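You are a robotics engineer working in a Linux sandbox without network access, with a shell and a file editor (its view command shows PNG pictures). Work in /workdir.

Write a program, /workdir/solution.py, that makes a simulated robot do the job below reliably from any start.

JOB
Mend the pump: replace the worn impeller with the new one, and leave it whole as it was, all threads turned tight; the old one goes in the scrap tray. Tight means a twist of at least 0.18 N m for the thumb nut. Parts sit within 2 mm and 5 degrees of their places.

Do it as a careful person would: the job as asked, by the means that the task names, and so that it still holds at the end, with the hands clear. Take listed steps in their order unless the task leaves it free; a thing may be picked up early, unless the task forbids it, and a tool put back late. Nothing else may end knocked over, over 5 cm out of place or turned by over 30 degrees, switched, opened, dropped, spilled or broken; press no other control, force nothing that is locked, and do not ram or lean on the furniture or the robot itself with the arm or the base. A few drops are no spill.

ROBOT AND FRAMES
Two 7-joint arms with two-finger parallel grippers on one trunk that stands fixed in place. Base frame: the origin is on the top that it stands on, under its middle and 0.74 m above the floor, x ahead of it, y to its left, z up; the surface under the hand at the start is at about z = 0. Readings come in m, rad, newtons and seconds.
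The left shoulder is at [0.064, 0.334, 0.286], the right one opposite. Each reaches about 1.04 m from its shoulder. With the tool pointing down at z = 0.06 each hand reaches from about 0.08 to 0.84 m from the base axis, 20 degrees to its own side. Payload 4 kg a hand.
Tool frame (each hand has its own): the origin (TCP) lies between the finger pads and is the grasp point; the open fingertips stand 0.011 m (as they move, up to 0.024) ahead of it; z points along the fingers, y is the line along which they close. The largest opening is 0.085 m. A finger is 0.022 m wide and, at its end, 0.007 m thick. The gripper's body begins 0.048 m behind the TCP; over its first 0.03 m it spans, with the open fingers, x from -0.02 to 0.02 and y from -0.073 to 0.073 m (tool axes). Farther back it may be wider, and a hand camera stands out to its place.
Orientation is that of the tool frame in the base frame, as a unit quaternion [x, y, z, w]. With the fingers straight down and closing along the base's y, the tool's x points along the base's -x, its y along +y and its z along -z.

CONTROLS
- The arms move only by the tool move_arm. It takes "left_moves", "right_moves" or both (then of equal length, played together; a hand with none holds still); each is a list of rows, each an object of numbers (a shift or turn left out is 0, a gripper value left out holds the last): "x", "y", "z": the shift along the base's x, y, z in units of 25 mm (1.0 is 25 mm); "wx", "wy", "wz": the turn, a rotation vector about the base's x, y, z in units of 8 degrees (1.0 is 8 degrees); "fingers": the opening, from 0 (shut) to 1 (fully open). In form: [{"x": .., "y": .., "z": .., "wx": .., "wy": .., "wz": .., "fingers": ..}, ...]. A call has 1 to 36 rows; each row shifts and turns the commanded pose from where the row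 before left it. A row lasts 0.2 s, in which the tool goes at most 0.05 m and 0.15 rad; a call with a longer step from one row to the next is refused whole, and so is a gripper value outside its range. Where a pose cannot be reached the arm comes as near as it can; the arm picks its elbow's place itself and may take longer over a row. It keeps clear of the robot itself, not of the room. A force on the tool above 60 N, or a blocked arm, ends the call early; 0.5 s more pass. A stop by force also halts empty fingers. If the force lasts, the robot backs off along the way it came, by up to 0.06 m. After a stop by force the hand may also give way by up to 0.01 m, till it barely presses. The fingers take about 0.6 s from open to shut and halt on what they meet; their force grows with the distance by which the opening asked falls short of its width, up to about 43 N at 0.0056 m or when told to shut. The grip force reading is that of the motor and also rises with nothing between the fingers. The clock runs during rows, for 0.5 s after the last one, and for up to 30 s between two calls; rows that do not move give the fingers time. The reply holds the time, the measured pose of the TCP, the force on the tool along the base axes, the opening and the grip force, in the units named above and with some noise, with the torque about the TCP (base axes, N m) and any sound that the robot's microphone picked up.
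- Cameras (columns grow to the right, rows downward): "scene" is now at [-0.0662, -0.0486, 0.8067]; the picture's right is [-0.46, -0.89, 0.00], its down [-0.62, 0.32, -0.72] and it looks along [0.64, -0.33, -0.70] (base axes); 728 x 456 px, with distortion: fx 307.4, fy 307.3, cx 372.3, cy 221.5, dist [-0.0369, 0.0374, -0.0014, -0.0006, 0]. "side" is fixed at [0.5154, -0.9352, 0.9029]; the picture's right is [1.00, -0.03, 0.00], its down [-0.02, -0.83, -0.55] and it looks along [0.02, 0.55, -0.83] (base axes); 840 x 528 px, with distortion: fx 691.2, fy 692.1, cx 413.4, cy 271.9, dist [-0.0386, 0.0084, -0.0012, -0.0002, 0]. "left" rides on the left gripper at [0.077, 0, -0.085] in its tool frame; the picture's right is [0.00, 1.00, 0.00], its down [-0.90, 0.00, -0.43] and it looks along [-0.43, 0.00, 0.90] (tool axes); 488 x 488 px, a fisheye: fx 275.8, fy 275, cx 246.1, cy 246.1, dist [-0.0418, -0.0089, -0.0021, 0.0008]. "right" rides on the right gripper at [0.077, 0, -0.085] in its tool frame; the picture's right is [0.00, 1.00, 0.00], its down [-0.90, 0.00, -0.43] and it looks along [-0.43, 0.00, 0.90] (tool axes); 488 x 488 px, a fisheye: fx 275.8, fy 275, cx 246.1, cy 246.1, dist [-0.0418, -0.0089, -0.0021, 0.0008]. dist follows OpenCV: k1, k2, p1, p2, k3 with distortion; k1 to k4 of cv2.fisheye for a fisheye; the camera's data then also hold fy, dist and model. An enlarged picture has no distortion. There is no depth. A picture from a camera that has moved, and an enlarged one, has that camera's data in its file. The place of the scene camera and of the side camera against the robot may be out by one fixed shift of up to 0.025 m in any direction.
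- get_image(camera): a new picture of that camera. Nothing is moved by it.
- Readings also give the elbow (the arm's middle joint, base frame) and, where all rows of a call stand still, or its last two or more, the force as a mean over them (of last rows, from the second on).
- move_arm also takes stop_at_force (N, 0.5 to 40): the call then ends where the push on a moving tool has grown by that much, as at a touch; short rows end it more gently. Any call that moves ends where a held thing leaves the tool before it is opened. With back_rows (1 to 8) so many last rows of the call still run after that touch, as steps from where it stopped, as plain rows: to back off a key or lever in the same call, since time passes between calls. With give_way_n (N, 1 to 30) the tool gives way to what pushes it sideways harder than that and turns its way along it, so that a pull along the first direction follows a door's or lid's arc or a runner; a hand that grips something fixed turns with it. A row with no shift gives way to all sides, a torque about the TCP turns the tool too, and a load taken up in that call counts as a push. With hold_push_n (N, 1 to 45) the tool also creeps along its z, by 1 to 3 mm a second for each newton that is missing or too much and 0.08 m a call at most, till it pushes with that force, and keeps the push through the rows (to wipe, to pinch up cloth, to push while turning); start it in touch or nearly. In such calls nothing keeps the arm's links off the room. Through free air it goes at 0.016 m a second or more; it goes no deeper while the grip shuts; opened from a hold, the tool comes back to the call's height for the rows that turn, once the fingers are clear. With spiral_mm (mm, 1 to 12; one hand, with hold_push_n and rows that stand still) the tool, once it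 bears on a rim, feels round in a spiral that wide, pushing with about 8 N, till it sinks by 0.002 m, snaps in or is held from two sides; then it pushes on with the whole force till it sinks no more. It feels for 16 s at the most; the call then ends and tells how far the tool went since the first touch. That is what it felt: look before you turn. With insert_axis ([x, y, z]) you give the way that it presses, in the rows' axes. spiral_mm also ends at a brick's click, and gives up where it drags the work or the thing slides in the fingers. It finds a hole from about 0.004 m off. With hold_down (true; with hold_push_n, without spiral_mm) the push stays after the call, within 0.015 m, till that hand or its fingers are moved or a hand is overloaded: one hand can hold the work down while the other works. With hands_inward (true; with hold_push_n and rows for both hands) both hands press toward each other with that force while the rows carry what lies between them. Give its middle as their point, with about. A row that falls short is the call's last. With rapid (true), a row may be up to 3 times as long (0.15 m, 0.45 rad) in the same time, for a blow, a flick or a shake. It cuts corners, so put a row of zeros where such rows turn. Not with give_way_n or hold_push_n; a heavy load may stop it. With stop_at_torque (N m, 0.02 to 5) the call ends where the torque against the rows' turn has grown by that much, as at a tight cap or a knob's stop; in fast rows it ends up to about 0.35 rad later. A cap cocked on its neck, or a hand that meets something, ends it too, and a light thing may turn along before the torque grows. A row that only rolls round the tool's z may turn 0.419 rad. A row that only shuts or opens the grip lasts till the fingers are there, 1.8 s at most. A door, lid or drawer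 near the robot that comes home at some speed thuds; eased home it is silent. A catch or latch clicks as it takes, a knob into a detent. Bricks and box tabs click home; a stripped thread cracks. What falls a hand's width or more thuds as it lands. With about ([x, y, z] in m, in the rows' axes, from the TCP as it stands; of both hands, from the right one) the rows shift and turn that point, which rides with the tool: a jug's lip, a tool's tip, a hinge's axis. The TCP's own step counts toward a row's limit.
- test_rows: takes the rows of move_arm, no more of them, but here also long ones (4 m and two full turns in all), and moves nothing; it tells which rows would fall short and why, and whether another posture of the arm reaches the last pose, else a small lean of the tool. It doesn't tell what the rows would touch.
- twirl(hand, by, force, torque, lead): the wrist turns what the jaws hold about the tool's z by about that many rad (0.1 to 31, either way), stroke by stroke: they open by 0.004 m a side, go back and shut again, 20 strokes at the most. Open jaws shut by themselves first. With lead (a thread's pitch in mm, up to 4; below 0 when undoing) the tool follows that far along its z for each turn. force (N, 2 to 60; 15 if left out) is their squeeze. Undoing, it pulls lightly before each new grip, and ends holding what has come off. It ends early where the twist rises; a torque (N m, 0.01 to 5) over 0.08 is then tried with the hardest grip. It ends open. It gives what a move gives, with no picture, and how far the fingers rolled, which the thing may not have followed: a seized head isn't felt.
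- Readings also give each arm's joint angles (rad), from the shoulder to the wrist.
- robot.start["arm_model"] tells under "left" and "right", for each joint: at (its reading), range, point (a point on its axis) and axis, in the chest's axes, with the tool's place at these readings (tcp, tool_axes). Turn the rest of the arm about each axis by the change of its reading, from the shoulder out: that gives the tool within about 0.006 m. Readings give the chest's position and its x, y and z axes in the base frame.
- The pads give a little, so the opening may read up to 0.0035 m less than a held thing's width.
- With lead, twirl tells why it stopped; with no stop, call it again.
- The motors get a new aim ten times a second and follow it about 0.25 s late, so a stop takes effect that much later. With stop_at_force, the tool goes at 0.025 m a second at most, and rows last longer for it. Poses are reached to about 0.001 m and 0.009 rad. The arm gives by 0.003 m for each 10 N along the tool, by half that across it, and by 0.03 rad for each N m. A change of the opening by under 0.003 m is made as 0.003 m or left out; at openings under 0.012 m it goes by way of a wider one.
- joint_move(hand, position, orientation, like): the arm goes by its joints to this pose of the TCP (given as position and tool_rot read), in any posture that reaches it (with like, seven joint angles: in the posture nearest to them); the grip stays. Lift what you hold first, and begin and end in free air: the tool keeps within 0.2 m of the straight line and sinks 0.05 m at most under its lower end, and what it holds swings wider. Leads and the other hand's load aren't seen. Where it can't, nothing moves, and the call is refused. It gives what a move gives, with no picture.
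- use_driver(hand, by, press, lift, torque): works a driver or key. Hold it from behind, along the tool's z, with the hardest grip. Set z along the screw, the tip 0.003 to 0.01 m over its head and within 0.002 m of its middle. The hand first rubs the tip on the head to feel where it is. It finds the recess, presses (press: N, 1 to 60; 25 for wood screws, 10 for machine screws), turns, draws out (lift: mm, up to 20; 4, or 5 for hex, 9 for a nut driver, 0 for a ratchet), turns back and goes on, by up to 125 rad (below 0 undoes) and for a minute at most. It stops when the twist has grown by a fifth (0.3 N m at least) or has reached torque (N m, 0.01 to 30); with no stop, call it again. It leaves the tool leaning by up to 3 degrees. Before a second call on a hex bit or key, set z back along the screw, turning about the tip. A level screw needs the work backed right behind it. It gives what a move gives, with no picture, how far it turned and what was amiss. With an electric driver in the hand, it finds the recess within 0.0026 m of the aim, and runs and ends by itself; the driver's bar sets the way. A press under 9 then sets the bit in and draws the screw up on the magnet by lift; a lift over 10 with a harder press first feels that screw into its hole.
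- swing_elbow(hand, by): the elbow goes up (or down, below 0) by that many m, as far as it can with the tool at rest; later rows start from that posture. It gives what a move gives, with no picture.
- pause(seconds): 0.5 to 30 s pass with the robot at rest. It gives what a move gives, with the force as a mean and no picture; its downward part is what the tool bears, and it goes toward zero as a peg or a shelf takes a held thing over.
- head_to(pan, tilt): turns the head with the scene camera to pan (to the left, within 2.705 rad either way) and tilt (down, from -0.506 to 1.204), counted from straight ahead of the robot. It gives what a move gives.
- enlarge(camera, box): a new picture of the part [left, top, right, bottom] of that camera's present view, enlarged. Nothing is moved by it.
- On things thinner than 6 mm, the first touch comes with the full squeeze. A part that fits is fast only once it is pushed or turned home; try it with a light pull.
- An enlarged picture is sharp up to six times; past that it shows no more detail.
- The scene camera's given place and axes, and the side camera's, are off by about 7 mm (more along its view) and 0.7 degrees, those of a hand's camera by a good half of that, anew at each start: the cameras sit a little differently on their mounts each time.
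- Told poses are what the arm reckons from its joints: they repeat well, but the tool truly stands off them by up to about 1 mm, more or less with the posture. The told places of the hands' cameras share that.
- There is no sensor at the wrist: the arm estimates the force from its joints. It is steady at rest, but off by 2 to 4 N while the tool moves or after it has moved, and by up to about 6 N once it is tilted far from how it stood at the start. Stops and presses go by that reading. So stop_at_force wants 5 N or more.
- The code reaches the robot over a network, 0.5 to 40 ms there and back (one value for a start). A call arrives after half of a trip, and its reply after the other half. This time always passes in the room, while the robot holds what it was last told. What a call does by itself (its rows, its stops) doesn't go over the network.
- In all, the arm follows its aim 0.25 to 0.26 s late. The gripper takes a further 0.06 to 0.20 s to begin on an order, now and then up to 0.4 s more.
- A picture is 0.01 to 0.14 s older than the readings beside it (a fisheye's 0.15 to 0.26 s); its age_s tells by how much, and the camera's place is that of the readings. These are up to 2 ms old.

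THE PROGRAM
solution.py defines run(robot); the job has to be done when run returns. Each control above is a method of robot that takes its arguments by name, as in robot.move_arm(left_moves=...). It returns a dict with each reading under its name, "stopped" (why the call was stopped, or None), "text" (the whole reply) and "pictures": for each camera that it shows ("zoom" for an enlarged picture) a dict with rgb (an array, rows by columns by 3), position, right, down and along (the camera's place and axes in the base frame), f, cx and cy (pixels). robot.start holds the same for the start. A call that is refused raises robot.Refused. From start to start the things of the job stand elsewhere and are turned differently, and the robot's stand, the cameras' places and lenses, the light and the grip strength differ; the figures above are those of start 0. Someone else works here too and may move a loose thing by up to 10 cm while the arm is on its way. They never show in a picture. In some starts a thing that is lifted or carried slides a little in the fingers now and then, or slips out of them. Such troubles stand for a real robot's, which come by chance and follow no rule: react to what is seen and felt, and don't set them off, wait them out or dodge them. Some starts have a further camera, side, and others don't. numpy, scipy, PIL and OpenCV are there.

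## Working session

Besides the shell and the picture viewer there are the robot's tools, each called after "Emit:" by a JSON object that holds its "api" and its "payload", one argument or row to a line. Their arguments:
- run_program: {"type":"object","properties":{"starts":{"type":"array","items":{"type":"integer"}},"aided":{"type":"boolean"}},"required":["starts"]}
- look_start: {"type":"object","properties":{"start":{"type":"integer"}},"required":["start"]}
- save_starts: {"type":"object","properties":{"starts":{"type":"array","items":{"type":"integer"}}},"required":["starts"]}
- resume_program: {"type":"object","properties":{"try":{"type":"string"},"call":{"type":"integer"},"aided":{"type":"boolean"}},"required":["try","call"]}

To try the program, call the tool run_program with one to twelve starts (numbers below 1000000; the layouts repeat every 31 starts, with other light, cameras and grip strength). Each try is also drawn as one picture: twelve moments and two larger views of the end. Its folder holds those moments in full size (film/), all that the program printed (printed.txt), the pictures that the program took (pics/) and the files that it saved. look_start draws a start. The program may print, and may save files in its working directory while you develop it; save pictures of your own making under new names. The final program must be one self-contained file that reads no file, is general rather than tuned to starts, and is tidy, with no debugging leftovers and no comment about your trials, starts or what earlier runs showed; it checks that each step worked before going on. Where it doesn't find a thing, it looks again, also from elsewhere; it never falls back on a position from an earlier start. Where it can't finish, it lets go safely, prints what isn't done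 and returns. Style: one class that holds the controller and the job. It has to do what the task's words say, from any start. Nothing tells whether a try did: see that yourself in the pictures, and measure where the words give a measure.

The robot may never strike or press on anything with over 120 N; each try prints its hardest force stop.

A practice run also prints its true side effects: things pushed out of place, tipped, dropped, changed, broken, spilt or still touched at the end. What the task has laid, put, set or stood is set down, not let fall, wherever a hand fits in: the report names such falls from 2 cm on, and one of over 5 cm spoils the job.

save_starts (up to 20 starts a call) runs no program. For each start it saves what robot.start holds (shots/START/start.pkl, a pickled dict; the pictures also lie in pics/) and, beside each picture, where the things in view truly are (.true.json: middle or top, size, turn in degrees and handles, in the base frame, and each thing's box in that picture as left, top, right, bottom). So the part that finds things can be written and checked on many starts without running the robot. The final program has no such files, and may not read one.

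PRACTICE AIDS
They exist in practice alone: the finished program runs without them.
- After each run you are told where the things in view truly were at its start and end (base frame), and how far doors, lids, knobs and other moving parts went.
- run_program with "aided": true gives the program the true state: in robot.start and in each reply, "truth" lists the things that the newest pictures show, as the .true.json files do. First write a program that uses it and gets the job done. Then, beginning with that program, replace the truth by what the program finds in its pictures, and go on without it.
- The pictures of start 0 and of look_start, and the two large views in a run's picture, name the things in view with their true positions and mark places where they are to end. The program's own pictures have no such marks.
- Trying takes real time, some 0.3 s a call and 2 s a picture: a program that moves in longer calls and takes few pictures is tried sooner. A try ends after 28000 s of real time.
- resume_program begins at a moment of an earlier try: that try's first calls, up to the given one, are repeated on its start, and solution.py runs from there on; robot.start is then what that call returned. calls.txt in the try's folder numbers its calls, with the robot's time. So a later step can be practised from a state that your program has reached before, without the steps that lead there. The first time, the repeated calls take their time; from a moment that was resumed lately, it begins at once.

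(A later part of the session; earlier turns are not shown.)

Emit:
{"api": "run_program", "payload": {
  "starts": [1,2]
}}

```text
start 1: the program ran to its end; ended at 1342 s after 1182 calls; force stops 0; side effects: none; picture: runs/017_start1/film.png
truly, at the start (base frame, m): pump gasket middle [0.523, -0.453, 0.074], turned -45.0 degrees; pump housing middle [0.534, -0.442, 0.107], turned -45.0 degrees; new impeller middle [0.363, -0.352, 0.013], turned -104.0 degrees; thumb nut middle [0.478, -0.427, 0.116], turned -45.0 degrees; thumb nut middle [0.549, -0.498, 0.116], turned -45.0 degrees; scrap tray top [0.656, -0.584, 0.004], turned -77.0 degrees; pump leaflet middle [0.641, -0.218, 0.133], turned -49.0 degrees
truly, at the end (base frame, m): pump gasket middle [0.523, -0.453, 0.074], turned -45.0 degrees; pump housing middle [0.535, -0.442, 0.107], turned -45.0 degrees; new impeller middle [0.523, -0.453, 0.093], turned -103.0 degrees; thumb nut middle [0.478, -0.427, 0.116], turned 6.0 degrees; thumb nut middle [0.549, -0.498, 0.116], turned 1.0 degrees; worn impeller middle [0.643, -0.569, 0.017], turned -46.0 degrees; scrap tray top [0.656, -0.584, 0.004], turned -77.0 degrees; scrap tray middle [0.656, -0.584, 0.013], turned -77.0 degrees; pump leaflet middle [0.641, -0.218, 0.133], turned -49.0 degrees
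l [ 0.27 -0.65  0.47] 
1300.4 #1143 twist 0.09 | [ 548.  -498.1  133.8] yaw 168 F [-0.5  0.2  0.1] Tz 0.05 w 25.5 j7 -0.695 el [ 0.27 -0.64  0.47] 
1302.1 #1145 twist 0.1 | [ 548.  -498.   133.8] yaw 165 F [ 0.3  0.9 -0.2] Tz 0.06 w 25.5 j7 -0.74 el [ 0.27 -0.64  0.47] 
1303.8 #1147 twist 0.0 | [ 548.1 -498.   133.7] yaw 162 F [ 0.8  0.5 -0.6] Tz -0.04 w 25.3 j7 -0.792 el [ 0.27 -0.64  0.47] 
1305.5 #1149 twist 0.1 | [ 548.1 -498.   133.7] yaw 159 F [-0.1  0.4 -0.1] Tz 0.06 w 25.3 j7 -0.84 el [ 0.27 -0.64  0.47] 
1307.2 #1151 twist -0.05 | [ 548.1 -497.9  133.7] yaw 156 F [-0.8  0.2 -0.4] Tz -0.09 w 25.3 j7 -0.892 el [ 0.27 -0.64  0.48] 
1308.9 #1153 twist -0.04 | [ 548.2 -497.9  133.7] yaw 153 F [-0.8  0.3 -1.3] Tz -0.08 w 25.3 j7 -0.935 el [ 0.27 -0.64  0.48] 
1310.7 #1155 twist 0.02 | [ 548.2 -497.8  133.7] yaw 150 F [-0.3 -0.1 -1.1] Tz -0.02 w 25.3 j7 -0.984 el [ 0.27 -0.64  0.48] 
1312.3 #1157 twist -0.01 | [ 548.2 -497.8  133.6] yaw 147 F [-0.3  0.6 -1.2] Tz -0.05 w 25.3 j7 -1.04 el [ 0.27 -0.64  0.48] 
1314.1 #1159 twist 0.18 | [ 548.2 -497.8  133.6] yaw 144 F [ 0.8  0.6 -1.5] Tz 0.14 w 25.3 j7 -1.086 el [ 0.27 -0.64  0.48] 
1315.8 #1161 twist 0.09 | [ 548.2 -497.8  133.6] yaw 141 F [ 3.4  1.9 -1.5] Tz 0.05 w 25.3 j7 -1.133 el [ 0.27 -0.64  0.49] 
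1317.5 #1163 twist 0.12 | [ 548.3 -497.7  133.6] yaw 138 F [ 2.5  1.6 -1.8] Tz 0.08 w 25.3 j7 -1.178 el [ 0.27 -0.64  0.49] 
1319.2 #1165 twist 0.02 | [ 548.3 -497.7  133.6] yaw 135 F [ 3.1  1.6 -1.8] Tz -0.02 w 25.3 j7 -1.223 el [ 0.27 -0.63  0.49] 
1321.8 #1168 slack -0.03 | [ 547.8 -498.4  133.8] yaw 131 F [ 0.1  0.  -1.8] Tz 0.01 w 36.0 j7 -1.281 el [ 0.27 -0.63  0.49] 
1335.0 #1175    . | [ 549.7 -497.5  133.2] yaw 48 F [ 0.3  1.2 -0.9] Tz -0.3 w 25.3 j7 -2.627 el [ 0.27 -0.6   0.54] stopped in row 32 (right hand): the torque grew by the amount asked; the commanded pose is now the measured one
1335.0 #1175 stroke 17 0.05 | [ 549.7 -497.5  133.2] yaw 48 F [ 0.3  1.2 -0.9] Tz -0.3 w 25.3 j7 -2.627 el [ 0.27 -0.6   0.54] stopped in row 32 (right hand): the torque grew by the amount asked; the commanded pose is now the measured one
1336.0 #1176 twist -0.14 | [ 549.8 -497.5  133.1] yaw 48 F [ 0.1  0.5 -0.5] Tz -0.09 w 24.8 j7 -2.621 el [ 0.27 -0.6   0.54] 
1337.7 #1178 twist 0.32 | [ 549.7 -497.6  133.1] yaw 46 F [ 0.9 -1.  -0.4] Tz 0.37 w 25.3 j7 -2.655 el [ 0.27 -0.6   0.54] 
1339.6 #1180 slack 0.39 | [ 549.6 -497.5  133. ] yaw 45 F [ 0.3  0.4 -0.9] Tz -0.02 w 36.0 j7 -2.669 el [ 0.27 -0.6   0.54] 
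DONE

start 2: the program ran to its end; ended at 1387 s after 1201 calls; force stops 0; side effects: pump worn was dropped, not set down; picture: runs/017_start2/film.png
truly, at the start (base frame, m): pump gasket middle [0.524, 0.523, 0.074], turned 45.0 degrees; pump housing middle [0.512, 0.534, 0.107], turned 45.0 degrees; new impeller middle [0.412, 0.385, 0.013], turned -32.0 degrees; thumb nut middle [0.498, 0.478, 0.116], turned 45.0 degrees; thumb nut middle [0.568, 0.549, 0.116], turned 45.0 degrees; scrap tray top [0.652, 0.659, 0.004], turned 37.0 degrees; pump leaflet middle [0.288, 0.644, 0.133], turned 49.0 degrees; scrap tray middle [0.652, 0.659, 0.013], turned 37.0 degrees
truly, at the end (base frame, m): pump gasket middle [0.524, 0.523, 0.074], turned 45.0 degrees; pump housing middle [0.512, 0.534, 0.107], turned 45.0 degrees; new impeller middle [0.524, 0.523, 0.093], turned -32.0 degrees; thumb nut middle [0.498, 0.478, 0.116], turned -144.0 degrees; thumb nut middle [0.568, 0.549, 0.116], turned -175.0 degrees; worn impeller middle [0.667, 0.684, 0.017], turned -86.0 degrees; scrap tray top [0.669, 0.673, 0.004], turned 40.0 degrees; scrap tray middle [0.669, 0.673, 0.013], turned 40.0 degrees; pump leaflet middle [0.288, 0.644, 0.133], turned 49.0 degrees
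 j7 0.091 el [0.42 0.28 0.5 ] 
1347.9 #1159 twist -0.05 | [568.6 548.1 133.8] yaw -126 F [ 2.1 -0.9 -1.4] Tz 0.15 w 25.3 j7 0.134 el [0.42 0.28 0.5 ] 
1350.5 #1162 slack 0.07 | [568.5 548.2 133.8] yaw -129 F [ 1.9 -0.6 -1.1] Tz 0.08 w 36.0 j7 0.185 el [0.42 0.28 0.5 ] 
1358.6 #1169    . | [569.  548.1 133.6] yaw -66 F [ 0.8  1.3 -1. ] Tz 0.01 w 25.3 j7 -0.833 el [0.44 0.26 0.46] stopped in row 5 (left hand): the torque grew by the amount asked; the commanded pose is now the measured one
1358.6 #1169 stroke 15 0.3 | [569.  548.1 133.6] yaw -66 F [ 0.8  1.3 -1. ] Tz 0.01 w 25.3 j7 -0.833 el [0.44 0.26 0.46] stopped in row 5 (left hand): the torque grew by the amount asked; the commanded pose is now the measured one
1359.6 #1170 twist -0.24 | [569.  548.  133.5] yaw -66 F [ 0.5  1.1 -1.1] Tz 0.06 w 25.3 j7 -0.838 el [0.44 0.26 0.46] 
1361.3 #1172 twist -0.21 | [569.  548.1 133.5] yaw -69 F [1.6 1.8 0.5] Tz 0.09 w 25.3 j7 -0.791 el [0.44 0.26 0.46] 
1363.1 #1174 twist -0.25 | [569.  548.1 133.4] yaw -72 F [ 1.1  1.4 -0.3] Tz 0.05 w 25.3 j7 -0.745 el [0.44 0.26 0.47] 
1364.8 #1176 twist -0.04 | [569.  548.  133.4] yaw -75 F [0.8 1.  0.4] Tz 0.26 w 25.3 j7 -0.7 el [0.43 0.26 0.47] 
1366.5 #1178 twist -0.26 | [569.  548.  133.4] yaw -78 F [1.2 1.1 0. ] Tz 0.04 w 25.3 j7 -0.653 el [0.43 0.27 0.47] 
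1368.2 #1180 twist 0.2 | [569.  548.  133.4] yaw -81 F [1.6 1.  0.8] Tz 0.5 w 25.3 j7 -0.606 el [0.43 0.26 0.47] 
1369.9 #1182 twist -0.32 | [568.9 548.  133.4] yaw -84 F [0.7 1.1 0.1] Tz -0.02 w 25.3 j7 -0.55 el [0.43 0.27 0.47] 
1371.7 #1184 twist 0.12 | [568.9 547.9 133.4] yaw -87 F [2.  0.5 0. ] Tz 0.42 w 25.3 j7 -0.508 el [0.43 0.27 0.48] 
1373.4 #1186 twist 0.27 | [568.9 547.9 133.4] yaw -90 F [ 1.8  0.8 -1.1] Tz 0.57 w 25.3 j7 -0.454 el [0.43 0.27 0.48] 
1375.1 #1188 twist 0.08 | [568.9 547.8 133.4] yaw -92 F [ 1.7  1.4 -0.4] Tz 0.38 w 25.3 j7 -0.405 el [0.43 0.27 0.48] 
1376.8 #1190 twist 0.27 | [568.8 547.7 133.4] yaw -95 F [ 2.3  0.  -0.3] Tz 0.57 w 25.5 j7 -0.358 el [0.43 0.27 0.48] 
1378.5 #1192 twist 0.13 | [568.8 547.7 133.4] yaw -98 F [ 1.4 -0.1  0.5] Tz 0.43 w 25.5 j7 -0.311 el [0.43 0.27 0.48] 
1380.3 #1194 twist 0.25 | [568.6 547.4 133.3] yaw -101 F [ 1.2 -0.7  0.1] Tz 0.55 w 25.5 j7 -0.267 el [0.43 0.27 0.48] 
1382.0 #1196 twist 0.09 | [568.5 547.2 133.2] yaw -105 F [-1.3 -3.   1.3] Tz 0.39 w 25.5 j7 -0.199 el [0.43 0.27 0.48] 
1384.6 #1199 slack 0.27 | [569.3 548.2 133. ] yaw -108 F [ 0.2  1.1 -0.3] Tz 0.12 w 36.0 j7 -0.145 el [0.42 0.27 0.49] 
DONE
```

```bash
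cd /workdir; ls; ls runs | tail; wc -l src/*.py; cat build.py; cat resume.txt 2>/dev/null
```

```text
a_geom_dimfit.py
base.py
build.py
cam.py
dev.py
dimfit.py
dims.json
lst.py
mm.py
models_dev.py
mont.py
pics
runs
shots
solution.py
src
start0
t1.py
t2.py
t3.py
t4.py
t5.py
t6.py
v
009_start0
010_start0
011_start0
012_start0
013_start0
014_start0
015_start0
016_start0
017_start1
017_start2
  410 src/a_geom.py
  146 src/b_parts.py
   48 src/c_spy.py
  698 src/d_job.py
 1302 total
import sys,glob,re
final='final' in sys.argv
out=''
for f in sorted(glob.glob('/workdir/src/*.py')):
    if final and 'spy' in f: continue
    out+=open(f).read()
if final:
    out=''.join(l for l in out.splitlines(True) if not l.rstrip().endswith('# dev'))
    out=re.sub(r'\n\n\n+(    )',r'\n\n\1',out)
open('/workdir/solution.py','w').write(out)
compile(out,'solution.py','exec'); print(len(out.splitlines()),'lines')
```

```bash
cd /workdir; cat src/d_job.py
```

```text
class PumpRepair:
    """Replaces the pump's impeller with one hand, going by that hand's camera and by touch.

    A step that cannot be done raises RuntimeError; a thing that has left the fingers raises LookupError.
    """

    def __init__(self, robot):
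        self.robot, self.state = robot, robot.start
        self.hand = self.aim = self.yaw = None
        self.shoulder = self.wrist = self.span = self.winding = None
        self.lens = self.camera = self.ground = None
        self.mount, self.light = np.eye(4), np.ones(3)
        self.cells = self.free = self.foreign = None
        self.place, self.strokes = {}, {}
        self.held = self.in_hand = self.hold_width = None

    # ------------------------------------------------------------ the arm

    def reading(self, name):
        return np.array(self.state[f"{self.hand}_{name}"])

    def tool(self):
        return frame(self.reading("position"), Rotation.from_quat(self.reading("tool_rot")).as_matrix())

    def log(self, *what):  # dev
        t = self.tool()  # dev
        heard = [x for x in self.state["text"].split("\n") if x.startswith("heard")]  # dev
        print(f"{self.state['t']:6.1f} #{self.robot.count}", *[np.round(w, 2).tolist() if isinstance(w, (np.ndarray, float)) else w for w in what], "|", (t[:3, 3] / MM).round(1), "yaw %.0f" % np.degrees(yaw_of(t @ frame(axes=DOWN))), "F", self.reading("ft_force"), "Tz", self.reading("wrist_torque")[2], "w", (self.reading("gripper_width") / MM).round(1), "j7", self.reading("joint angles")[6], "el", self.reading("elbow").round(2), *heard, self.state["stopped"] or "")  # dev

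    def show(self, pose):  # dev
        p = inverse(self.place["pump"]) @ pose  # dev
        return f"[{(p[:3, 3] / MM).round(1)} tilt {np.degrees(tilt_of(p)):.1f} yaw {np.degrees(yaw_of(p)):.1f}]"  # dev

    def play(self, rows, **options):
        """Sends rows to the arm; returns why it was stopped, if it was."""
        self.state = self.robot.move_arm(**{f"{self.hand}_moves": rows}, **options)
        if self.state["stopped"] or "heard" in self.state["text"]: self.log("   .")  # dev
        if self.state["stopped"]:
            self.aim = self.tool()
        self.check_hold()
        return self.state["stopped"]

    def check_hold(self):
        gone = "left the tool" in (self.state["stopped"] or "")
        if self.held and (gone or self.reading("gripper_width") < 0.6 * self.hold_width):
            name, self.held = self.held, None
            self.place[name] = self.tool() @ self.in_hand
            self.log("SLIP", name, self.show(self.place[name]))  # dev
            raise LookupError(name)

    def step(self, shift=(0, 0, 0), turning=(0, 0, 0), count=1, **options):
        """Shifts and turns the commanded pose in `count` equal rows."""
        shift, turning = np.array(shift, float) / count, np.array(turning, float) / count
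        row = dict(zip(("x", "y", "z", "wx", "wy", "wz"), np.r_[shift / 0.025, turning / np.radians(8)].tolist()))
        while count:
            rows = min(count, 36)
            count -= rows
            self.aim = frame(self.aim[:3, 3] + shift * rows, turn(turning * rows) @ self.aim[:3, :3])
            if self.play([row] * rows, **options):
                break
        return self.state["stopped"]

    def rise(self, by, pace=0.02, **options):
        return self.step(UP * by, count=int(abs(by) / pace) + 1, **options)

    def roll(self, by, pace=0.4, **options):
        """Rolls the tool about its own axis, anticlockwise as seen from above."""
        return self.step(turning=-self.aim[:3, 2] * by, count=int(abs(by) / pace) + 1, **options)

    def fingers(self, width):
        self.play([{"fingers": float(np.clip(width / 0.085, 0, 1))}])

    def rest(self):
        self.state = self.robot.pause(seconds=0.5)
        self.check_hold()

    def roll_to(self, target):
        """The roll that leads to this pose, the way round that the last joint allows."""
        upright = swing(self.aim[:3, 2], target[:3, 2]) @ self.aim[:3, :3]
        by = -turn_of(upright.T @ target[:3, :3])[2]
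        wound = self.winding * self.reading("joint angles")[6]
        return by if abs(wound + by) < max(2.8, abs(wound) + 0.05) else wrap(wound + by) - wound

    def go(self, target, pace=0.03, **options):
        """Goes straight to a pose."""
        by = self.roll_to(target)
        if abs(by) > 0.6:
            self.roll(by)
        shift, turning = target[:3, 3] - self.aim[:3, 3], turn_of(target[:3, :3] @ self.aim[:3, :3].T)
        return self.step(shift, turning, int(max(norm(shift) / pace, norm(turning) / 0.13)) + 1, **options)

    def arrive(self, target):
        """Goes to a pose in free air and makes sure that the tool is there."""
        for _ in range(3):
            stopped = self.go(target, 0.02 if self.held else 0.035)
            miss = inverse(self.tool()) @ target
            if not stopped and norm(miss[:3, 3]) < 3 * MM and norm(turn_of(miss[:3, :3])) < 0.03:
                return
            self.log("SHORT", miss[:3, 3] / MM, turn_of(miss[:3, :3]))  # dev
            self.rest()
            self.aim = self.tool()
        raise RuntimeError("the arm does not get where it has to go")

    def in_reach(self, pose):
        return 0.35 * self.span < norm(apply(pose, self.wrist) - self.shoulder) < 0.955 * self.span

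    def leaning(self, pose, about=None):
        """The pose, leant about a point (or its own place) by as little as brings it well within reach."""
        about = pose[:3, 3] if about is None else about
        axis = unit(np.cross(about - self.shoulder, UP))
        poses = [frame(about, turn(axis * angle)) @ shifted(pose, -about)
                 for angle in np.radians(sorted(range(-30, 46, 3), key=abs))]
        return next(filter(self.in_reach, poses), pose)

    def travel(self, target):
        """Goes up, across above everything on the pump, and down to a pose."""
        points = underside(0.0)
        if self.held:
            points = np.vstack([points, apply(self.in_hand, corners(PARTS[self.held]["solids"]))])
        hang = max(-(points @ pose[2, :3]).min() for pose in (self.aim, target))
        tops = [apply(pose, corners(solids))[:, 2].max() for solids, pose in self.bodies(self.held)]
        height = max(max(tops) + hang + 0.018, self.place["pump"][2, 3] + 0.175)
        if norm((target - self.aim)[:2, 3]) > 0.012 or norm(turn_of(target[:3, :3] @ self.aim[:3, :3].T)) > 0.3:
            for pose in (self.aim, target):
                self.arrive(self.leaning(shifted(pose, UP * max(0, height - pose[2, 3]))))
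        self.arrive(target)

    def choose_hand(self, hand):
        self.hand = hand
        self.aim = self.tool()
        model = self.robot.start["arm_model"][hand]
        joints = np.array(model["point"])
        self.shoulder = joints[1] + self.state["chest position"]
        self.span = norm(joints[3] - joints[1]) + norm(joints[5] - joints[3])
        self.wrist = -UP * norm(joints[5] - model["tcp"])
        self.winding = -np.sign(np.dot(model["tool_axes"][2], model["axis"][6]))
        self.lens = picture(self.robot.start["pictures"][hand])
        self.camera = inverse(self.aim) @ self.lens["told"]

    # ------------------------------------------------------------ looking

    def look(self, point=None, span=None):
        """A picture of the hand's camera: all of its view, or enlarged to `span` either side of a point."""
        self.rest()
        if point is None:
            data = self.robot.get_image(camera=self.hand)["pictures"][self.hand]
        else:
            lens = dict(self.lens, pose=self.tool() @ self.camera @ self.mount)
            size = len(lens["rgb"]) - 1
            half = int(np.clip(span / pixel_size(lens, point), size / 12, size / 3))
            u, v = np.clip(project(lens, point)[0], half, size - half).astype(int).tolist()
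            box = [u - half, v - half, u + half, v + half]
            data = self.robot.enlarge(camera=self.hand, box=box)["pictures"]["zoom"]
        own = [(gripper_solids(self.reading("gripper_width")), self.tool())]
        return picture(data, self.mount, own, self.light)

    def look_at(self, name, pose):
        return self.look(middle_of(name, pose), 1.25 * PARTS[name]["radius"] + 0.012)

    def bodies(self, *but):
        """The solids and poses of the known things."""
        known = dict(self.place, **({self.held: self.tool() @ self.in_hand} if self.held else {}))
        return [(PARTS[name]["solids"], pose) for name, pose in known.items() if name not in but]

    def match(self, name, pose, pic, sigma, **options):
        """Fits a thing to a picture; returns its pose and the share of its outline that was found."""
        fits = [fit(PARTS[name]["solids"], pose @ level((0, 0, 0), spin), [pic], sigma, self.ground,
                    self.bodies(name), **options) for spin in PARTS[name]["spins"]]
        return max(fits, key=lambda result: result[1])

    def match_lying(self, name, pose, pic):
        rock = 0.004 if tilt_of(pose) < 0.1 else 0.1
        return self.match(name, pose, pic, [8 * MM, 8 * MM, MM / 2, rock, rock, 0.15], reach=7 * MM)

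    def hits(self, name, pic, near, radius, ways=("upright",)):
        """Where a picture may show a thing that lies on the table, best first."""
        rests = [shifted(rest, UP * self.place["pump"][2, 3]) for way in ways for rest in PARTS[name][way]]
        return search(PARTS[name]["solids"], rests, pic, near, radius, self.ground, self.bodies(name))

    def sight(self, name, pose):
        """Measures a thing that should lie near this pose; tells whether it is there."""
        pic = self.look_at(name, pose)
        fits = [self.match_lying(name, pose, pic)]
        if fits[0][1] < 0.85 and pose[2, 3] < 0.07:
            guesses = self.hits(name, pic, middle_of(name, pose), 0, ("upright", "tipped"))
            fits += [self.match_lying(name, guess, pic) for score, guess in guesses[:5] if score > 0.2]
        pose, share = max(fits, key=lambda result: result[1])
        self.robot.note(name, pic, PARTS[name]["solids"], (pose, share), self.ground, self.bodies(name))  # dev
        self.log("sight", name, self.show(pose), share, np.array([f[1] for f in fits]))  # dev
        if share > 0.55:
            self.place[name] = pose
        return share > 0.55

    def find(self, name, near):
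        """Searches the table for a loose thing, about a point first and then all round the pump."""
        self.place.pop(name, None)
        pump = self.place["pump"]
        spots = [near, near] + [apply(pump, [x, y, 0]) for x, y in ((0, -0.05), (-0.2, -0.05), (0.15, -0.05))] * 2
        for index, spot in enumerate(spots):
            above = pointing_down(np.r_[spot[:2], pump[2, 3] + 0.27], self.yaw + self.winding * (index % 4) * 1.1)
            self.travel(self.leaning(above))
            self.fingers(0.085)
            pic = self.look()
            hits = self.hits(name, pic, spot, 0.22)
            if not hits or hits[0][0] < 0.55:
                hits = self.hits(name, pic, spot, 0.22, ("upright", "tipped"))
            for score, pose in apart(hits, 0.03)[:3]:
                self.log("find", name, score, self.show(pose))  # dev
                if score > 0.2 and self.sight(name, pose):
                    return
        raise RuntimeError(f"the {name} is not to be found")

    def sight_held(self):
        """Measures how the held thing sits between the fingers."""
        name = self.held
        pic = self.look_at(name, self.tool() @ self.in_hand)
        tool = self.tool()
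        pose, share = self.match(name, tool @ self.in_hand, pic, [3 * MM, MM, 2 * MM, 0.01, 0.08, 0.08],
                                 axes=tool[:3, :3])
        self.robot.note(name, pic, PARTS[name]["solids"], (pose, share), self.ground, self.bodies(name))  # dev
        before = self.in_hand  # dev
        if share > 0.4:
            self.in_hand = inverse(tool) @ pose
        self.log("held", name, before[:3, 3] / MM, "->", self.in_hand[:3, 3] / MM, np.degrees(self.in_hand[:2, 2]), share)  # dev

    def sight_seat(self, name):
        """Measures a part's seat from where the hand is now, which takes out the arm's own small errors there."""
        pump = self.place["pump"]
        names = [other for other in ("pump", "housing") if other in self.place and self.seated(other)]
        solids = joined([(PARTS[other]["solids"], PARTS[other]["seat"]) for other in names])
        pic = self.look(self.seat(name)[:3, 3], 0.075)
        pose, share = fit(solids, pump, [pic], [MM, MM, 1e-5, 1e-5, 1e-5, 0.005], self.ground, self.bodies(*names),
                          reach=2 * MM)
        self.robot.note("pump", pic, solids, (pose, share), self.ground, self.bodies(*names))  # dev
        self.log("seat", self.show(pose @ PARTS[name]["seat"]), share)  # dev
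        return (pose if share > 0.4 else pump) @ PARTS[name]["seat"]

    def seat(self, name):
        return self.place["pump"] @ PARTS[name]["seat"]

    def seated(self, name):
        """Whether a part is at its seat, or a little above it on its stud or shaft."""
        off = (self.place[name] - self.seat(name))[:3, 3]
        return norm(off[:2]) < 4 * MM and abs(off[2]) < 0.012

    # ------------------------------------------------------------ getting to know the work place

    def spot_pump(self):
        """Finds the pump roughly in the hands' pictures and takes the hand that has it in view."""
        found = []
        for hand in ("right", "left"):
            self.choose_hand(hand)
            pic = self.look()
            for score, pose in apart(search(WHOLE, PARTS["pump"]["upright"], pic, self.aim[:3, 3], 0.3, None), 0.1)[:2]:
                colours, shown = colours_at(pic, grid(pose[:3, 3], 0.005, 26), [(WHOLE, pose)])
                ground = np.median(colours[shown], 0)
                pose, share = fit(WHOLE, pose, [pic], [0.02, 0.02, 1e-5, 1e-5, 1e-5, 0.2], ground, reach=15 * MM)
                found.append((score + share, hand, pose, pic, ground))
        merit, hand, pose, pic, ground = max(found, key=lambda hit: hit[0])
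        self.log("spot", np.array([f[0] for f in found]))  # dev
        if merit < 0.6:
            raise RuntimeError("the pump is not to be found")
        self.choose_hand(hand)
        self.light = light_on(pic, WHOLE, pose)
        self.ground = ground / self.light
        self.place["pump"] = pose
        pic["rgb"] /= self.light
        return pic

    def survey(self):
        """Measures the pump and the camera's mount from four sides, and maps the table."""
        wide, near = [self.spot_pump()], []
        pump = self.place["pump"]
        self.yaw = yaw_of(pump) + np.pi / 2 * self.winding
        self.arrive(frame(np.r_[pump[:2, 3], self.aim[2, 3]], self.aim[:3, :3]))
        for angle, aside in ((-40, 0.05), (40, -0.06), (120, 0.06), (195, -0.05)):
            view = pointing_down(apply(pump, [0, 0, 0.23]), self.yaw + self.winding * np.radians(angle))
            self.arrive(view @ frame([-0.015, aside, 0]))
< truncated lines 281-370 >
...      if distance(points, [(gripper_solids(width + 3 * MM), shifted(grasp, UP * z))
                                     for z in (0, 0.01, 0.02, 0.035)]).min() > 0:
                    self.log("leaning grasp", merit, width, np.degrees(np.arccos(-grasp[2, 2])))  # dev
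                    return grasp, width
        raise RuntimeError(f"the {name} lies where the fingers cannot get at it")

    def take(self, name, upright=True):
        """Looks where a loose thing is now, grips it and lifts it a little.

        If it is wanted upright and lies tipped or cramped, it is first stood up in the open.
        """
        for _ in range(10):
            before, grasp = self.place[name], self.straight_grasp(name)
            above = pointing_down(middle_of(name, before) + UP * (PARTS[name]["height"] / 2 + 0.07), self.yaw)
            self.travel(self.leaning(shifted(above, UP * 0.08)) if grasp is None else shifted(grasp, UP * 0.045))
            self.fingers(PARTS[name]["width"] + 0.014)
            if not self.sight(name, before):
                self.find(name, before[:3, 3])
                continue
            shift = (self.place[name] - before)[:3, 3]
            if norm(shift) > 0.01:
                continue
            if grasp is not None and tilt_of(self.place[name]) < 0.2:
                if self.grip(name, shifted(grasp, shift), PARTS[name]["width"]):
                    self.rise(0.02)
                    return
            elif self.grip(name, *self.leaning_grasp(name)):
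                self.rise(0.02)
                if not upright:
                    return
                self.park()
        raise RuntimeError(f"the {name} could not be picked up")

    def grip(self, name, grasp, width):
        """Comes down on a thing and shuts on it; backs off if it is not between the fingers."""
        top = apply(self.place[name], corners(PARTS[name]["solids"]))[:, 2].max()
        above = top + 8 * MM - apply(grasp, underside(round(width, 3)))[:, 2].min()
        self.travel(shifted(grasp, UP * above))
        self.fingers(width + 0.012)
        self.go(grasp, 0.005, stop_at_force=8)
        if norm(self.tool()[:3, 3] - grasp[:3, 3]) < 2.5 * MM:
            self.fingers(0)
            self.log("grip", name)  # dev
            if abs(self.reading("gripper_width") - width) < 3.5 * MM:
                self.held, self.hold_width = name, width
                self.in_hand = inverse(self.tool()) @ self.place.pop(name)
                return True
            self.fingers(width + 0.012)
        self.log("MISSED", name)  # dev
        self.rise(above)
        return False

    def let_go(self):
        name, self.held = self.held, None
        self.place[name] = self.tool() @ self.in_hand
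        self.fingers(self.hold_width + 0.011)

    def holding_at(self, place, yaw):
        """The tool's pose, at about this yaw, that has the held thing stand on a place as upright as can be."""
        axis, tool = self.in_hand[:3, 2], pointing_down((0, 0, 0), yaw)
        if tilt_left(axis) > 0:
            tool = pointing_down((0, 0, 0), yaw, np.clip(np.arctan2(axis[0], -axis[2]), LEANS[0], LEANS[-1]))
        else:
            tool = frame(axes=swing(tool[:3, :3] @ axis, UP) @ tool[:3, :3])
        lowest = apply(tool @ self.in_hand, corners(PARTS[self.held]["solids"]))[:, 2].min()
        return shifted(tool, place - np.r_[middle_of(self.held, tool @ self.in_hand)[:2], lowest])

    def touch_down(self, target, depth=5 * MM):
        """Lowers the held thing till it bears; returns how far above the target that is."""
        self.go(shifted(target, -UP * depth), 0.002, stop_at_force=5)
        self.log("touch", (self.tool()[2, 3] - target[2, 3]) / MM)  # dev
        return self.tool()[2, 3] - target[2, 3]

    def parking_spot(self):
        """A bare spot of the table near by and a yaw, with room for the held thing and the gripper."""
        room = self.room()
        spare = (np.minimum(room[0], gaps_to(~self.free)) - PARTS[self.held]["radius"])[::3, ::3].ravel()
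        spots = self.cells[::3, ::3].reshape(-1, 3)
        merit = np.minimum(spare, 0.06) - 0.15 * np.linalg.norm((spots - self.aim[:3, 3])[:, :2], axis=1)
        for index, angle in product(np.argsort(-merit)[:300], np.radians([0, 45, 90, 135, 180])):
            spot, yaw = spots[index], self.yaw + self.winding * angle
            pose = self.holding_at(spot, yaw)
            if (spare[index] > 0.005 and self.in_reach(pose) and self.in_reach(shifted(pose, UP * 0.15))
                    and self.clearance(room, pose, self.hold_width) > 0.02):
                return spot, yaw
        raise RuntimeError(f"there is no room to set the {self.held} down")

    def park(self):
        """Sets the held thing down on the table."""
        name = self.held
        for _ in range(4):
            spot, yaw = self.parking_spot()
            self.travel(shifted(self.holding_at(spot, yaw), UP * 0.03))
            self.sight_held()
            target = self.holding_at(spot, yaw)
            self.arrive(shifted(target, UP * 0.015))
            if self.touch_down(target, 0.01) < 0.01:
                self.let_go()
                self.rise(0.045)
                if not self.sight(name, settled(name, self.place[name], spot[2])):
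                    self.find(name, spot)
                return
            self.free[self.cell_of(spot)] = False
            self.rise(0.03)
        raise RuntimeError(f"the {name} could not be set down")

    def recover(self, name):
        """Finds a thing that has slipped out of the fingers."""
        last = self.place[name]
        self.fingers(self.hold_width + 0.011)
        self.rise(0.03)
        self.robot.truth(name)  # dev
        self.find(name, last[:3, 3])

    # ------------------------------------------------------------ the nuts

    def stroke_start(self, seat, way, height):
        """The tool's pose on a nut that stands this far above its seat, for half turns `way` round."""
        middle = apply(seat, UP * (PARTS[NUTS[0]]["grip"] + max(height - 1.5 * MM, 0)))
        return pointing_down(middle, self.yaw + (self.winding - way) * np.pi / 2)

    def comes_off(self):
        """Pulls lightly at what the fingers hold and tells whether it follows."""
        before = self.tool()[2, 3]
        self.rise(4 * MM)
        self.log("pull", (self.tool()[2, 3] - before) / MM)  # dev
        if self.tool()[2, 3] - before > 2 * MM:
            return True
        self.rise(-4 * MM)
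        return False

    def undo_nut(self, name):
        """Turns a nut off its stud, half a turn at a time, and lifts it off."""
        self.travel(shifted(self.stroke_start(self.seat(name), 1, 0), UP * 0.04))
        seat = self.sight_seat(name)
        if not self.grip(name, self.stroke_start(seat, 1, 0), PARTS[name]["width"]):
            raise RuntimeError(f"the {name} could not be gripped")
        for stroke in range(1, 31):
            self.rise(PITCH / 2)
            self.roll(np.pi)
            height = min(stroke * PITCH / 2, THREAD)
            self.in_hand = inverse(self.aim) @ shifted(seat, UP * height)
            if stroke > 1.5 * THREAD / PITCH and self.comes_off():
                self.strokes[name] = stroke
                self.log("off after", stroke)  # dev
                self.rise(0.02, 0.005)
                return
            self.held = None
            self.fingers(0.036)
            self.go(self.stroke_start(seat, 1, height))
            self.fingers(0)
            self.held = name
        raise RuntimeError(f"the {name} does not come off")

    def twist(self):
        self.rest()
        return self.reading("wrist_torque")[2]

    def tighten(self, slack):
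        """Turns the gripped nut on in small steps till it is tight, and opens; tells whether it was tight."""
        for _ in range(14):
            loaded = self.twist()
            self.log("twist", loaded - slack)  # dev
            if loaded - slack > TIGHT:
                break
            self.roll(-np.radians(3))
        self.fingers(0.036)
        slack = self.twist()
        self.log("slack", loaded - slack)  # dev
        return loaded - slack > 0.85 * TIGHT

    def run_down(self, name, seat):
        """Turns a nut that sits on its stud down till it is tight."""
        for stroke in range(30):
            self.go(self.stroke_start(seat, -1, THREAD - stroke * PITCH / 2))
            slack = self.twist()
            self.fingers(0)
            self.rise(-PITCH)
            stopped = self.roll(-np.pi, 0.4 if stroke < self.strokes[name] - 4 else 0.1, stop_at_torque=0.14)
            self.log("stroke", stroke, slack)  # dev
            if stopped and self.tighten(slack):
                self.place[name] = self.seat(name)
                return
            self.fingers(0.036)
        raise RuntimeError(f"the {name} does not get tight")

    # ------------------------------------------------------------ the steps of the job

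    def bring_to_seat(self, drop, bears, yaw):
        """Threads the held thing on from `drop` above its seat, till it bears at about `bears` above it."""
        name = self.held
        for attempt in range(5):
            self.travel(shifted(self.holding_at(self.seat(name)[:3, 3], yaw(self.seat(name))), UP * (drop + 0.012)))
            seat = self.sight_seat(name)
            self.sight_held()
            target = self.holding_at(seat[:3, 3] + UP * bears, yaw(seat))
            self.arrive(shifted(target, UP * (drop - bears + 0.004)))
            if self.touch_down(target) < 3 * MM:
                return seat
            self.log("NOT ON")  # dev
            self.rise(0.012)
        raise RuntimeError(f"the {name} does not go onto its seat")

    def remove_nut(self, name):
        if self.seated(name):
            self.undo_nut(name)
            self.park()

    def grip_seated(self, name):
        """Grips a part that sits on the pump."""
        grasp = pointing_down(apply(self.seat(name), UP * PARTS[name]["grip"]), self.yaw)
        self.travel(shifted(grasp, UP * 0.045))
        self.sight(name, self.place[name])
        grasp[:3, 3] = apply(self.place[name], UP * PARTS[name]["grip"])
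        if not self.grip(name, grasp, PARTS[name]["width"]):
            raise RuntimeError(f"the {name} could not be gripped")

    def remove_housing(self, name):
        if self.seated(name):
            self.grip_seated(name)
            self.rise(0.06, 0.005)
            self.log("lifted")  # dev
            self.park()

    def remove_worn(self, name):
        if self.seated(name):
            self.grip_seated(name)
            start = self.tool()[2, 3]
            for _ in range(14):
                self.rise(2 * MM)
                self.log("pull")  # dev
                if self.tool()[2, 3] - start > 6 * MM:
                    break
            self.rise(0.02, 0.005)
        else:
            self.take(name, upright=False)
        self.scrap()

    def scrap(self):
        """Sets the held thing down in the tray."""
        name = self.held
        for _ in range(4):
            tray = self.place["tray"]
            nearest = np.clip(apply(inverse(tray), self.shoulder), [-0.022, -0.008, 0.004], [0.022, 0.008, 0.004])
            spot, room = apply(tray, nearest), self.room("tray")
            poses = [self.leaning(self.holding_at(spot, self.yaw + self.winding * angle), spot)
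                     for angle in np.radians([0, 30, -30, 60, 90, 120, 150, 180])]
            target = max(poses, key=lambda pose: min(self.clearance(room, pose, self.hold_width), 0.02))
            self.travel(self.leaning(shifted(target, UP * 0.07)))
            if not self.sight("tray", tray):
                self.find("tray", tray[:3, 3])
            elif norm(apply(self.place["tray"], nearest) - spot) < 6 * MM:
                self.sight_held()
                self.arrive(shifted(target, UP * 0.03))
                if self.touch_down(target, 0.01) < 0.014:
                    self.let_go()
                    self.rise(0.06)
                    self.sight(name, settled(name, self.place[name], spot[2]))
                    return
                self.rise(0.05)
        raise RuntimeError("the worn impeller could not be laid in the tray")

    def fit_impeller(self, name):
        self.take(name)
        self.bring_to_seat(0.014, MM, lambda seat: self.yaw)
        base = self.reading("ft_force")[2]
        for _ in range(20):
            self.rise(-2 * MM)
            self.log("press")  # dev
            if "snap" in self.state["text"] or self.reading("ft_force")[2] - base > 48:
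                break
        self.rise(self.tool()[2, 3] - self.aim[2, 3] - 2 * MM)
        self.log("eased")  # dev
        self.let_go()
        self.rise(0.045)
        self.sight(name, level(self.seat(name)[:3, 3], yaw_of(self.place[name])))

    def fit_housing(self, name):
        self.take(name)
        self.bring_to_seat(0.048, 0, lambda seat: yaw_of(seat) - yaw_of(frame(axes=DOWN) @ self.in_hand))
        self.rise(-5 * MM)
        self.log("pressed")  # dev
        self.rise(4 * MM)
        self.let_go()
        self.rise(0.045)
        pic = self.look_at(name, self.seat(name))
        pose, share = self.match(name, self.seat(name), pic, [MM, MM, 2 * MM, 0.03, 0.03, 0.02])
        self.robot.note(name, pic, PARTS[name]["solids"], (pose, share), self.ground, self.bodies(name))  # dev
        self.log("housing", self.show(pose), share)  # dev
        self.place[name] = self.seat(name)

    def fit_nut(self, name):
        self.take(name)
        seat = self.bring_to_seat(0.014, THREAD, lambda seat: self.yaw + (self.winding + 1) * np.pi / 2)
        self.let_go()
        self.run_down(name, seat)
        self.rise(0.04)

    def persist(self, step, name):
        """Does a step, fetching the part again whenever it slips out of the fingers."""
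        for _ in range(5):
            try:
                return step(name)
            except LookupError as slip:
                self.recover(slip.args[0])
        raise RuntimeError(f"the {name} keeps slipping out of the fingers")

    def work(self, first=0):
        steps = [(self.remove_nut, NUTS[0]), (self.remove_nut, NUTS[1]), (self.remove_housing, "housing"),
                 (self.remove_worn, "worn impeller"), (self.fit_impeller, "new impeller"),
                 (self.fit_housing, "housing"), (self.fit_nut, NUTS[0]), (self.fit_nut, NUTS[1])]
        if not self.place:
            self.survey()
        for index, (step, name) in list(enumerate(steps))[first:]:
            self.robot.keep(self, index)  # dev
            self.persist(step, name)
        self.rise(0.1)


def run(robot):
    robot = Spy(robot)  # dev
    job = PumpRepair(robot)
    try:
        job.work(robot.restore(job))
        print("DONE")  # dev
    except RuntimeError as trouble:
        print("Not done:", trouble)
        print("".join(traceback.format_exc().splitlines(True)[-9:]))  # dev
    robot.save()  # dev
```

```bash
cd /workdir; sed -n 278,372p src/d_job.py; cat src/c_spy.py
```

```text
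        for angle, aside in ((-40, 0.05), (40, -0.06), (120, 0.06), (195, -0.05)):
            view = pointing_down(apply(pump, [0, 0, 0.23]), self.yaw + self.winding * np.radians(angle))
            self.arrive(view @ frame([-0.015, aside, 0]))
            near.append(self.look(apply(pump, [0, 0, 0.08]), 0.1))
            wide.append(self.look())
            self.log("view")  # dev
        pump, share = fit(WHOLE, pump, near, [0.02, 0.02, 1e-4, 1e-5, 1e-5, 0.1], self.ground, reach=10 * MM,
                          mount=self.mount)
        self.log("PUMP", pump[:3, 3] / MM, np.degrees(yaw_of(pump)), share, self.mount[:3, 3] / MM, np.degrees(turn_of(self.mount[:3, :3])))  # dev
        if share < 0.45:
            raise RuntimeError("the pump does not look as it should from near by")
        self.place["pump"], self.yaw = pump, yaw_of(pump) + np.pi / 2 * self.winding
        self.place.update({name: self.seat(name) for name in ("housing", "worn impeller", *NUTS)})
        for pic in wide:
            pic["pose"] = pic["told"] @ self.mount
        for name in ("tray", "new impeller"):
            score, pose = max((hit for pic in wide for hit in self.hits(name, pic, pump[:3, 3], 0.3)),
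                              key=lambda hit: hit[0])
            self.log("hit", name, score, self.show(pose))  # dev
            if score > 0.3:
                self.place[name] = pose
            else:
                self.find(name, pump[:3, 3])
        self.cells = grid(pump[:3, 3], CELL, 125)
        self.free, self.foreign = np.zeros((2, *self.cells.shape[:2]), bool)
        for pic in wide:
            self.map_table(pic)
        self.robot.map(self)  # dev

    def map_table(self, pic):
        """Notes where a picture shows the bare table and where it shows something unknown."""
        colours, shown = colours_at(pic, self.cells, self.bodies())
        shown = gaps_to(~shown) > 2.5 * CELL
        off = tones(colours) - tones(self.ground[None, None])
        bare = (np.linalg.norm(off[..., 1:], axis=2) < 0.13) & (np.abs(off[..., 0] + 0.1) < 0.4)
        self.free |= shown & bare
        self.foreign = (self.foreign | shown) & ~self.free

    def room(self, *but):
        """For heights a centimetre apart, the distance of each cell from what stands higher than that.

        Unknown things are taken to rise steeply from their outline, as the leaning leaflet does.
        """
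        heights = np.nan_to_num(heights_of(self.bodies(self.held, *but), self.cells) - self.cells[..., 2])
        heights = np.maximum(heights, np.minimum(2.2 * gaps_to(~self.foreign), 0.28))
        return np.array([np.minimum(gaps_to(heights > 0.01 * layer), 1) for layer in range(30)])

    def cell_of(self, points):
        index = np.round((points - self.cells[0, 0])[..., :2] / CELL).astype(int)
        return tuple(np.moveaxis(np.clip(index, 0, len(self.cells) - 1), -1, 0))

    def clearance(self, room, pose, width):
        """How far the gripper stays from everything round it on its way down to this pose."""
        points = apply(pose, underside(round(width + 0.014, 3)))
        layer = np.clip((points[:, 2] - self.cells[0, 0, 2] - 3 * MM) / 0.01, 0, len(room) - 1).astype(int)
        return room[(layer, *self.cell_of(points))].min()

    # ------------------------------------------------------------ picking up and setting down

    def straight_grasp(self, name):
        """The tool's pose for taking an upright thing from above, turned to where the gripper has room; or None."""
        pose, kind, room = self.place[name], PARTS[name], self.room(name)
        own = yaw_of(pose) + np.pi / 2 * self.winding if name == "housing" else self.yaw
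        grasps = [pointing_down(apply(pose, UP * kind["grip"]), own + self.winding * angle)
                  for angle in np.radians(sorted(range(-45, 315, 15), key=abs))]
        gaps = np.array([self.clearance(room, grasp, kind["width"]) for grasp in grasps])
        best = np.argmax(np.minimum(gaps, 0.02) - 2e-4 * np.arange(len(gaps)))
        self.log("grasp", name, best, gaps[best] / MM)  # dev
        usable = tilt_of(pose) < 0.2 and gaps[best] > 5 * MM and self.in_reach(grasps[best])
        return grasps[best] if usable else None

    def leaning_grasp(self, name):
        """The tool's pose and opening for taking a thing that lies tipped or cramped.

        Prefers the grasp from which the thing can be set down nearest to upright.
        """
        pose, kind, room = self.place[name], PARTS[name], self.room(name)
        axis, points = pose[:3, 2], apply(pose, skin(kind["solids"]))
        yaws = np.arctan2(axis[1], axis[0]) + np.arange(0, 6.2, np.pi if abs(axis[2]) < 0.96 else np.pi / 6)
        options = []
        for (low, high, width), yaw, lean in product(kind["holds"], yaws, LEANS):
            line, axes = apply(pose, np.outer(np.linspace(low, high, 9), UP)), pointing_down((0, 0, 0), yaw, lean)[:3, :3]
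            left = max(tilt_left(axis @ axes), 0.4)
            for aside, depth in product(np.arange(-6, 7, 3) * MM, np.arange(1, 14, 3) * MM):
                tip = line[4] + axes @ [aside, 0, depth]
                local = (line - tip) @ axes
                covered = ((np.abs(local[:, 0]) < 9.5 * MM) & (local[:, 2] < -1.5 * MM)).mean()
                if covered > 0.5 and tip[2] - 11 * MM * abs(np.sin(lean)) > points[:, 2].min() + 1.5 * MM:
                    merit = covered + 20 * min(depth, 7 * MM) - 10 * abs(aside) - 2 * left - 0.3 * abs(lean)
                    options.append((merit, frame(tip - axes[:, 2] * finger_reach(width), axes), width))
        for merit, grasp, width in sorted(options, key=lambda option: -option[0]):
            if self.in_reach(grasp) and self.clearance(room, grasp, width) > 4 * MM:
                if distance(points, [(gripper_solids(width + 3 * MM), shifted(grasp, UP * z))
                                     for z in (0, 0.01, 0.02, 0.035)]).min() > 0:
                    self.log("leaning grasp", merit, width, np.degrees(np.arccos(-grasp[2, 2])))  # dev


import sys, traceback, pickle, json, os
np.set_printoptions(suppress=True, linewidth=250)


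class Spy:
    def __init__(self, robot):
        self.r, self.count, self.notes, self.start, self.Refused = robot, 0, [], robot.start, robot.Refused

    def __getattr__(self, name):
        def call(**k):
            self.count += 1
            return getattr(self.r, name)(**k)
        return call

    def note(self, name, pic, solids, best, ground, others):
        im = (255 * np.clip(pic["rgb"][:, :, ::-1] / 255, 0, 1) ** .75).astype(np.uint8).copy()
        _, px, _, step = outline(pic, solids, best[0], others, ground)
        for q, st in zip(px, step):
            cv2.circle(im, tuple(np.round(q * 8).astype(int).tolist()), 8, (0, 255, 0) if norm(st) > .25 else (255, 0, 255), -1, cv2.LINE_AA, 3)
        cv2.putText(im, f"{name} {best[1]:.2f}", (5, 478), 0, .7, (0, 255, 255), 2)
        cv2.imwrite(f"f{self.count:04d}.jpg", im)
        self.notes.append(dict(n=self.count, name=name, pic=dict(pic, rgb=pic["rgb"].astype(np.float16)), solids=solids, best=best, ground=ground, others=others))

    def map(self, job):
        im = np.zeros((*job.free.shape, 3), np.uint8)
        im[job.free] = (0, 160, 0); im[job.foreign] = (0, 0, 200)
        im[np.isfinite(heights_of(job.bodies(), job.cells))] = (255, 255, 255)
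        cv2.imwrite("map.png", cv2.resize(im[::-1, ::-1], None, fx=2, fy=2, interpolation=0))

    def truth(self, name):
        pass

    def keep(self, job, index):
        job.rest()
        print("=== STEP", index, "call", self.count)
        pickle.dump((index, self.count, {k: v for k, v in job.__dict__.items() if k != "robot"}), open(f"state{index}.pkl", "wb"))

    def restore(self, job):
        if self.start.get("t", 1) == 0:
            return 0
        index, self.count, saved = pickle.load(open(open("/workdir/resume.txt").read().strip(), "rb"))
        job.__dict__.update(saved)
        return index

    def save(self):
        pickle.dump(self.notes, open("notes.pkl", "wb"))
```

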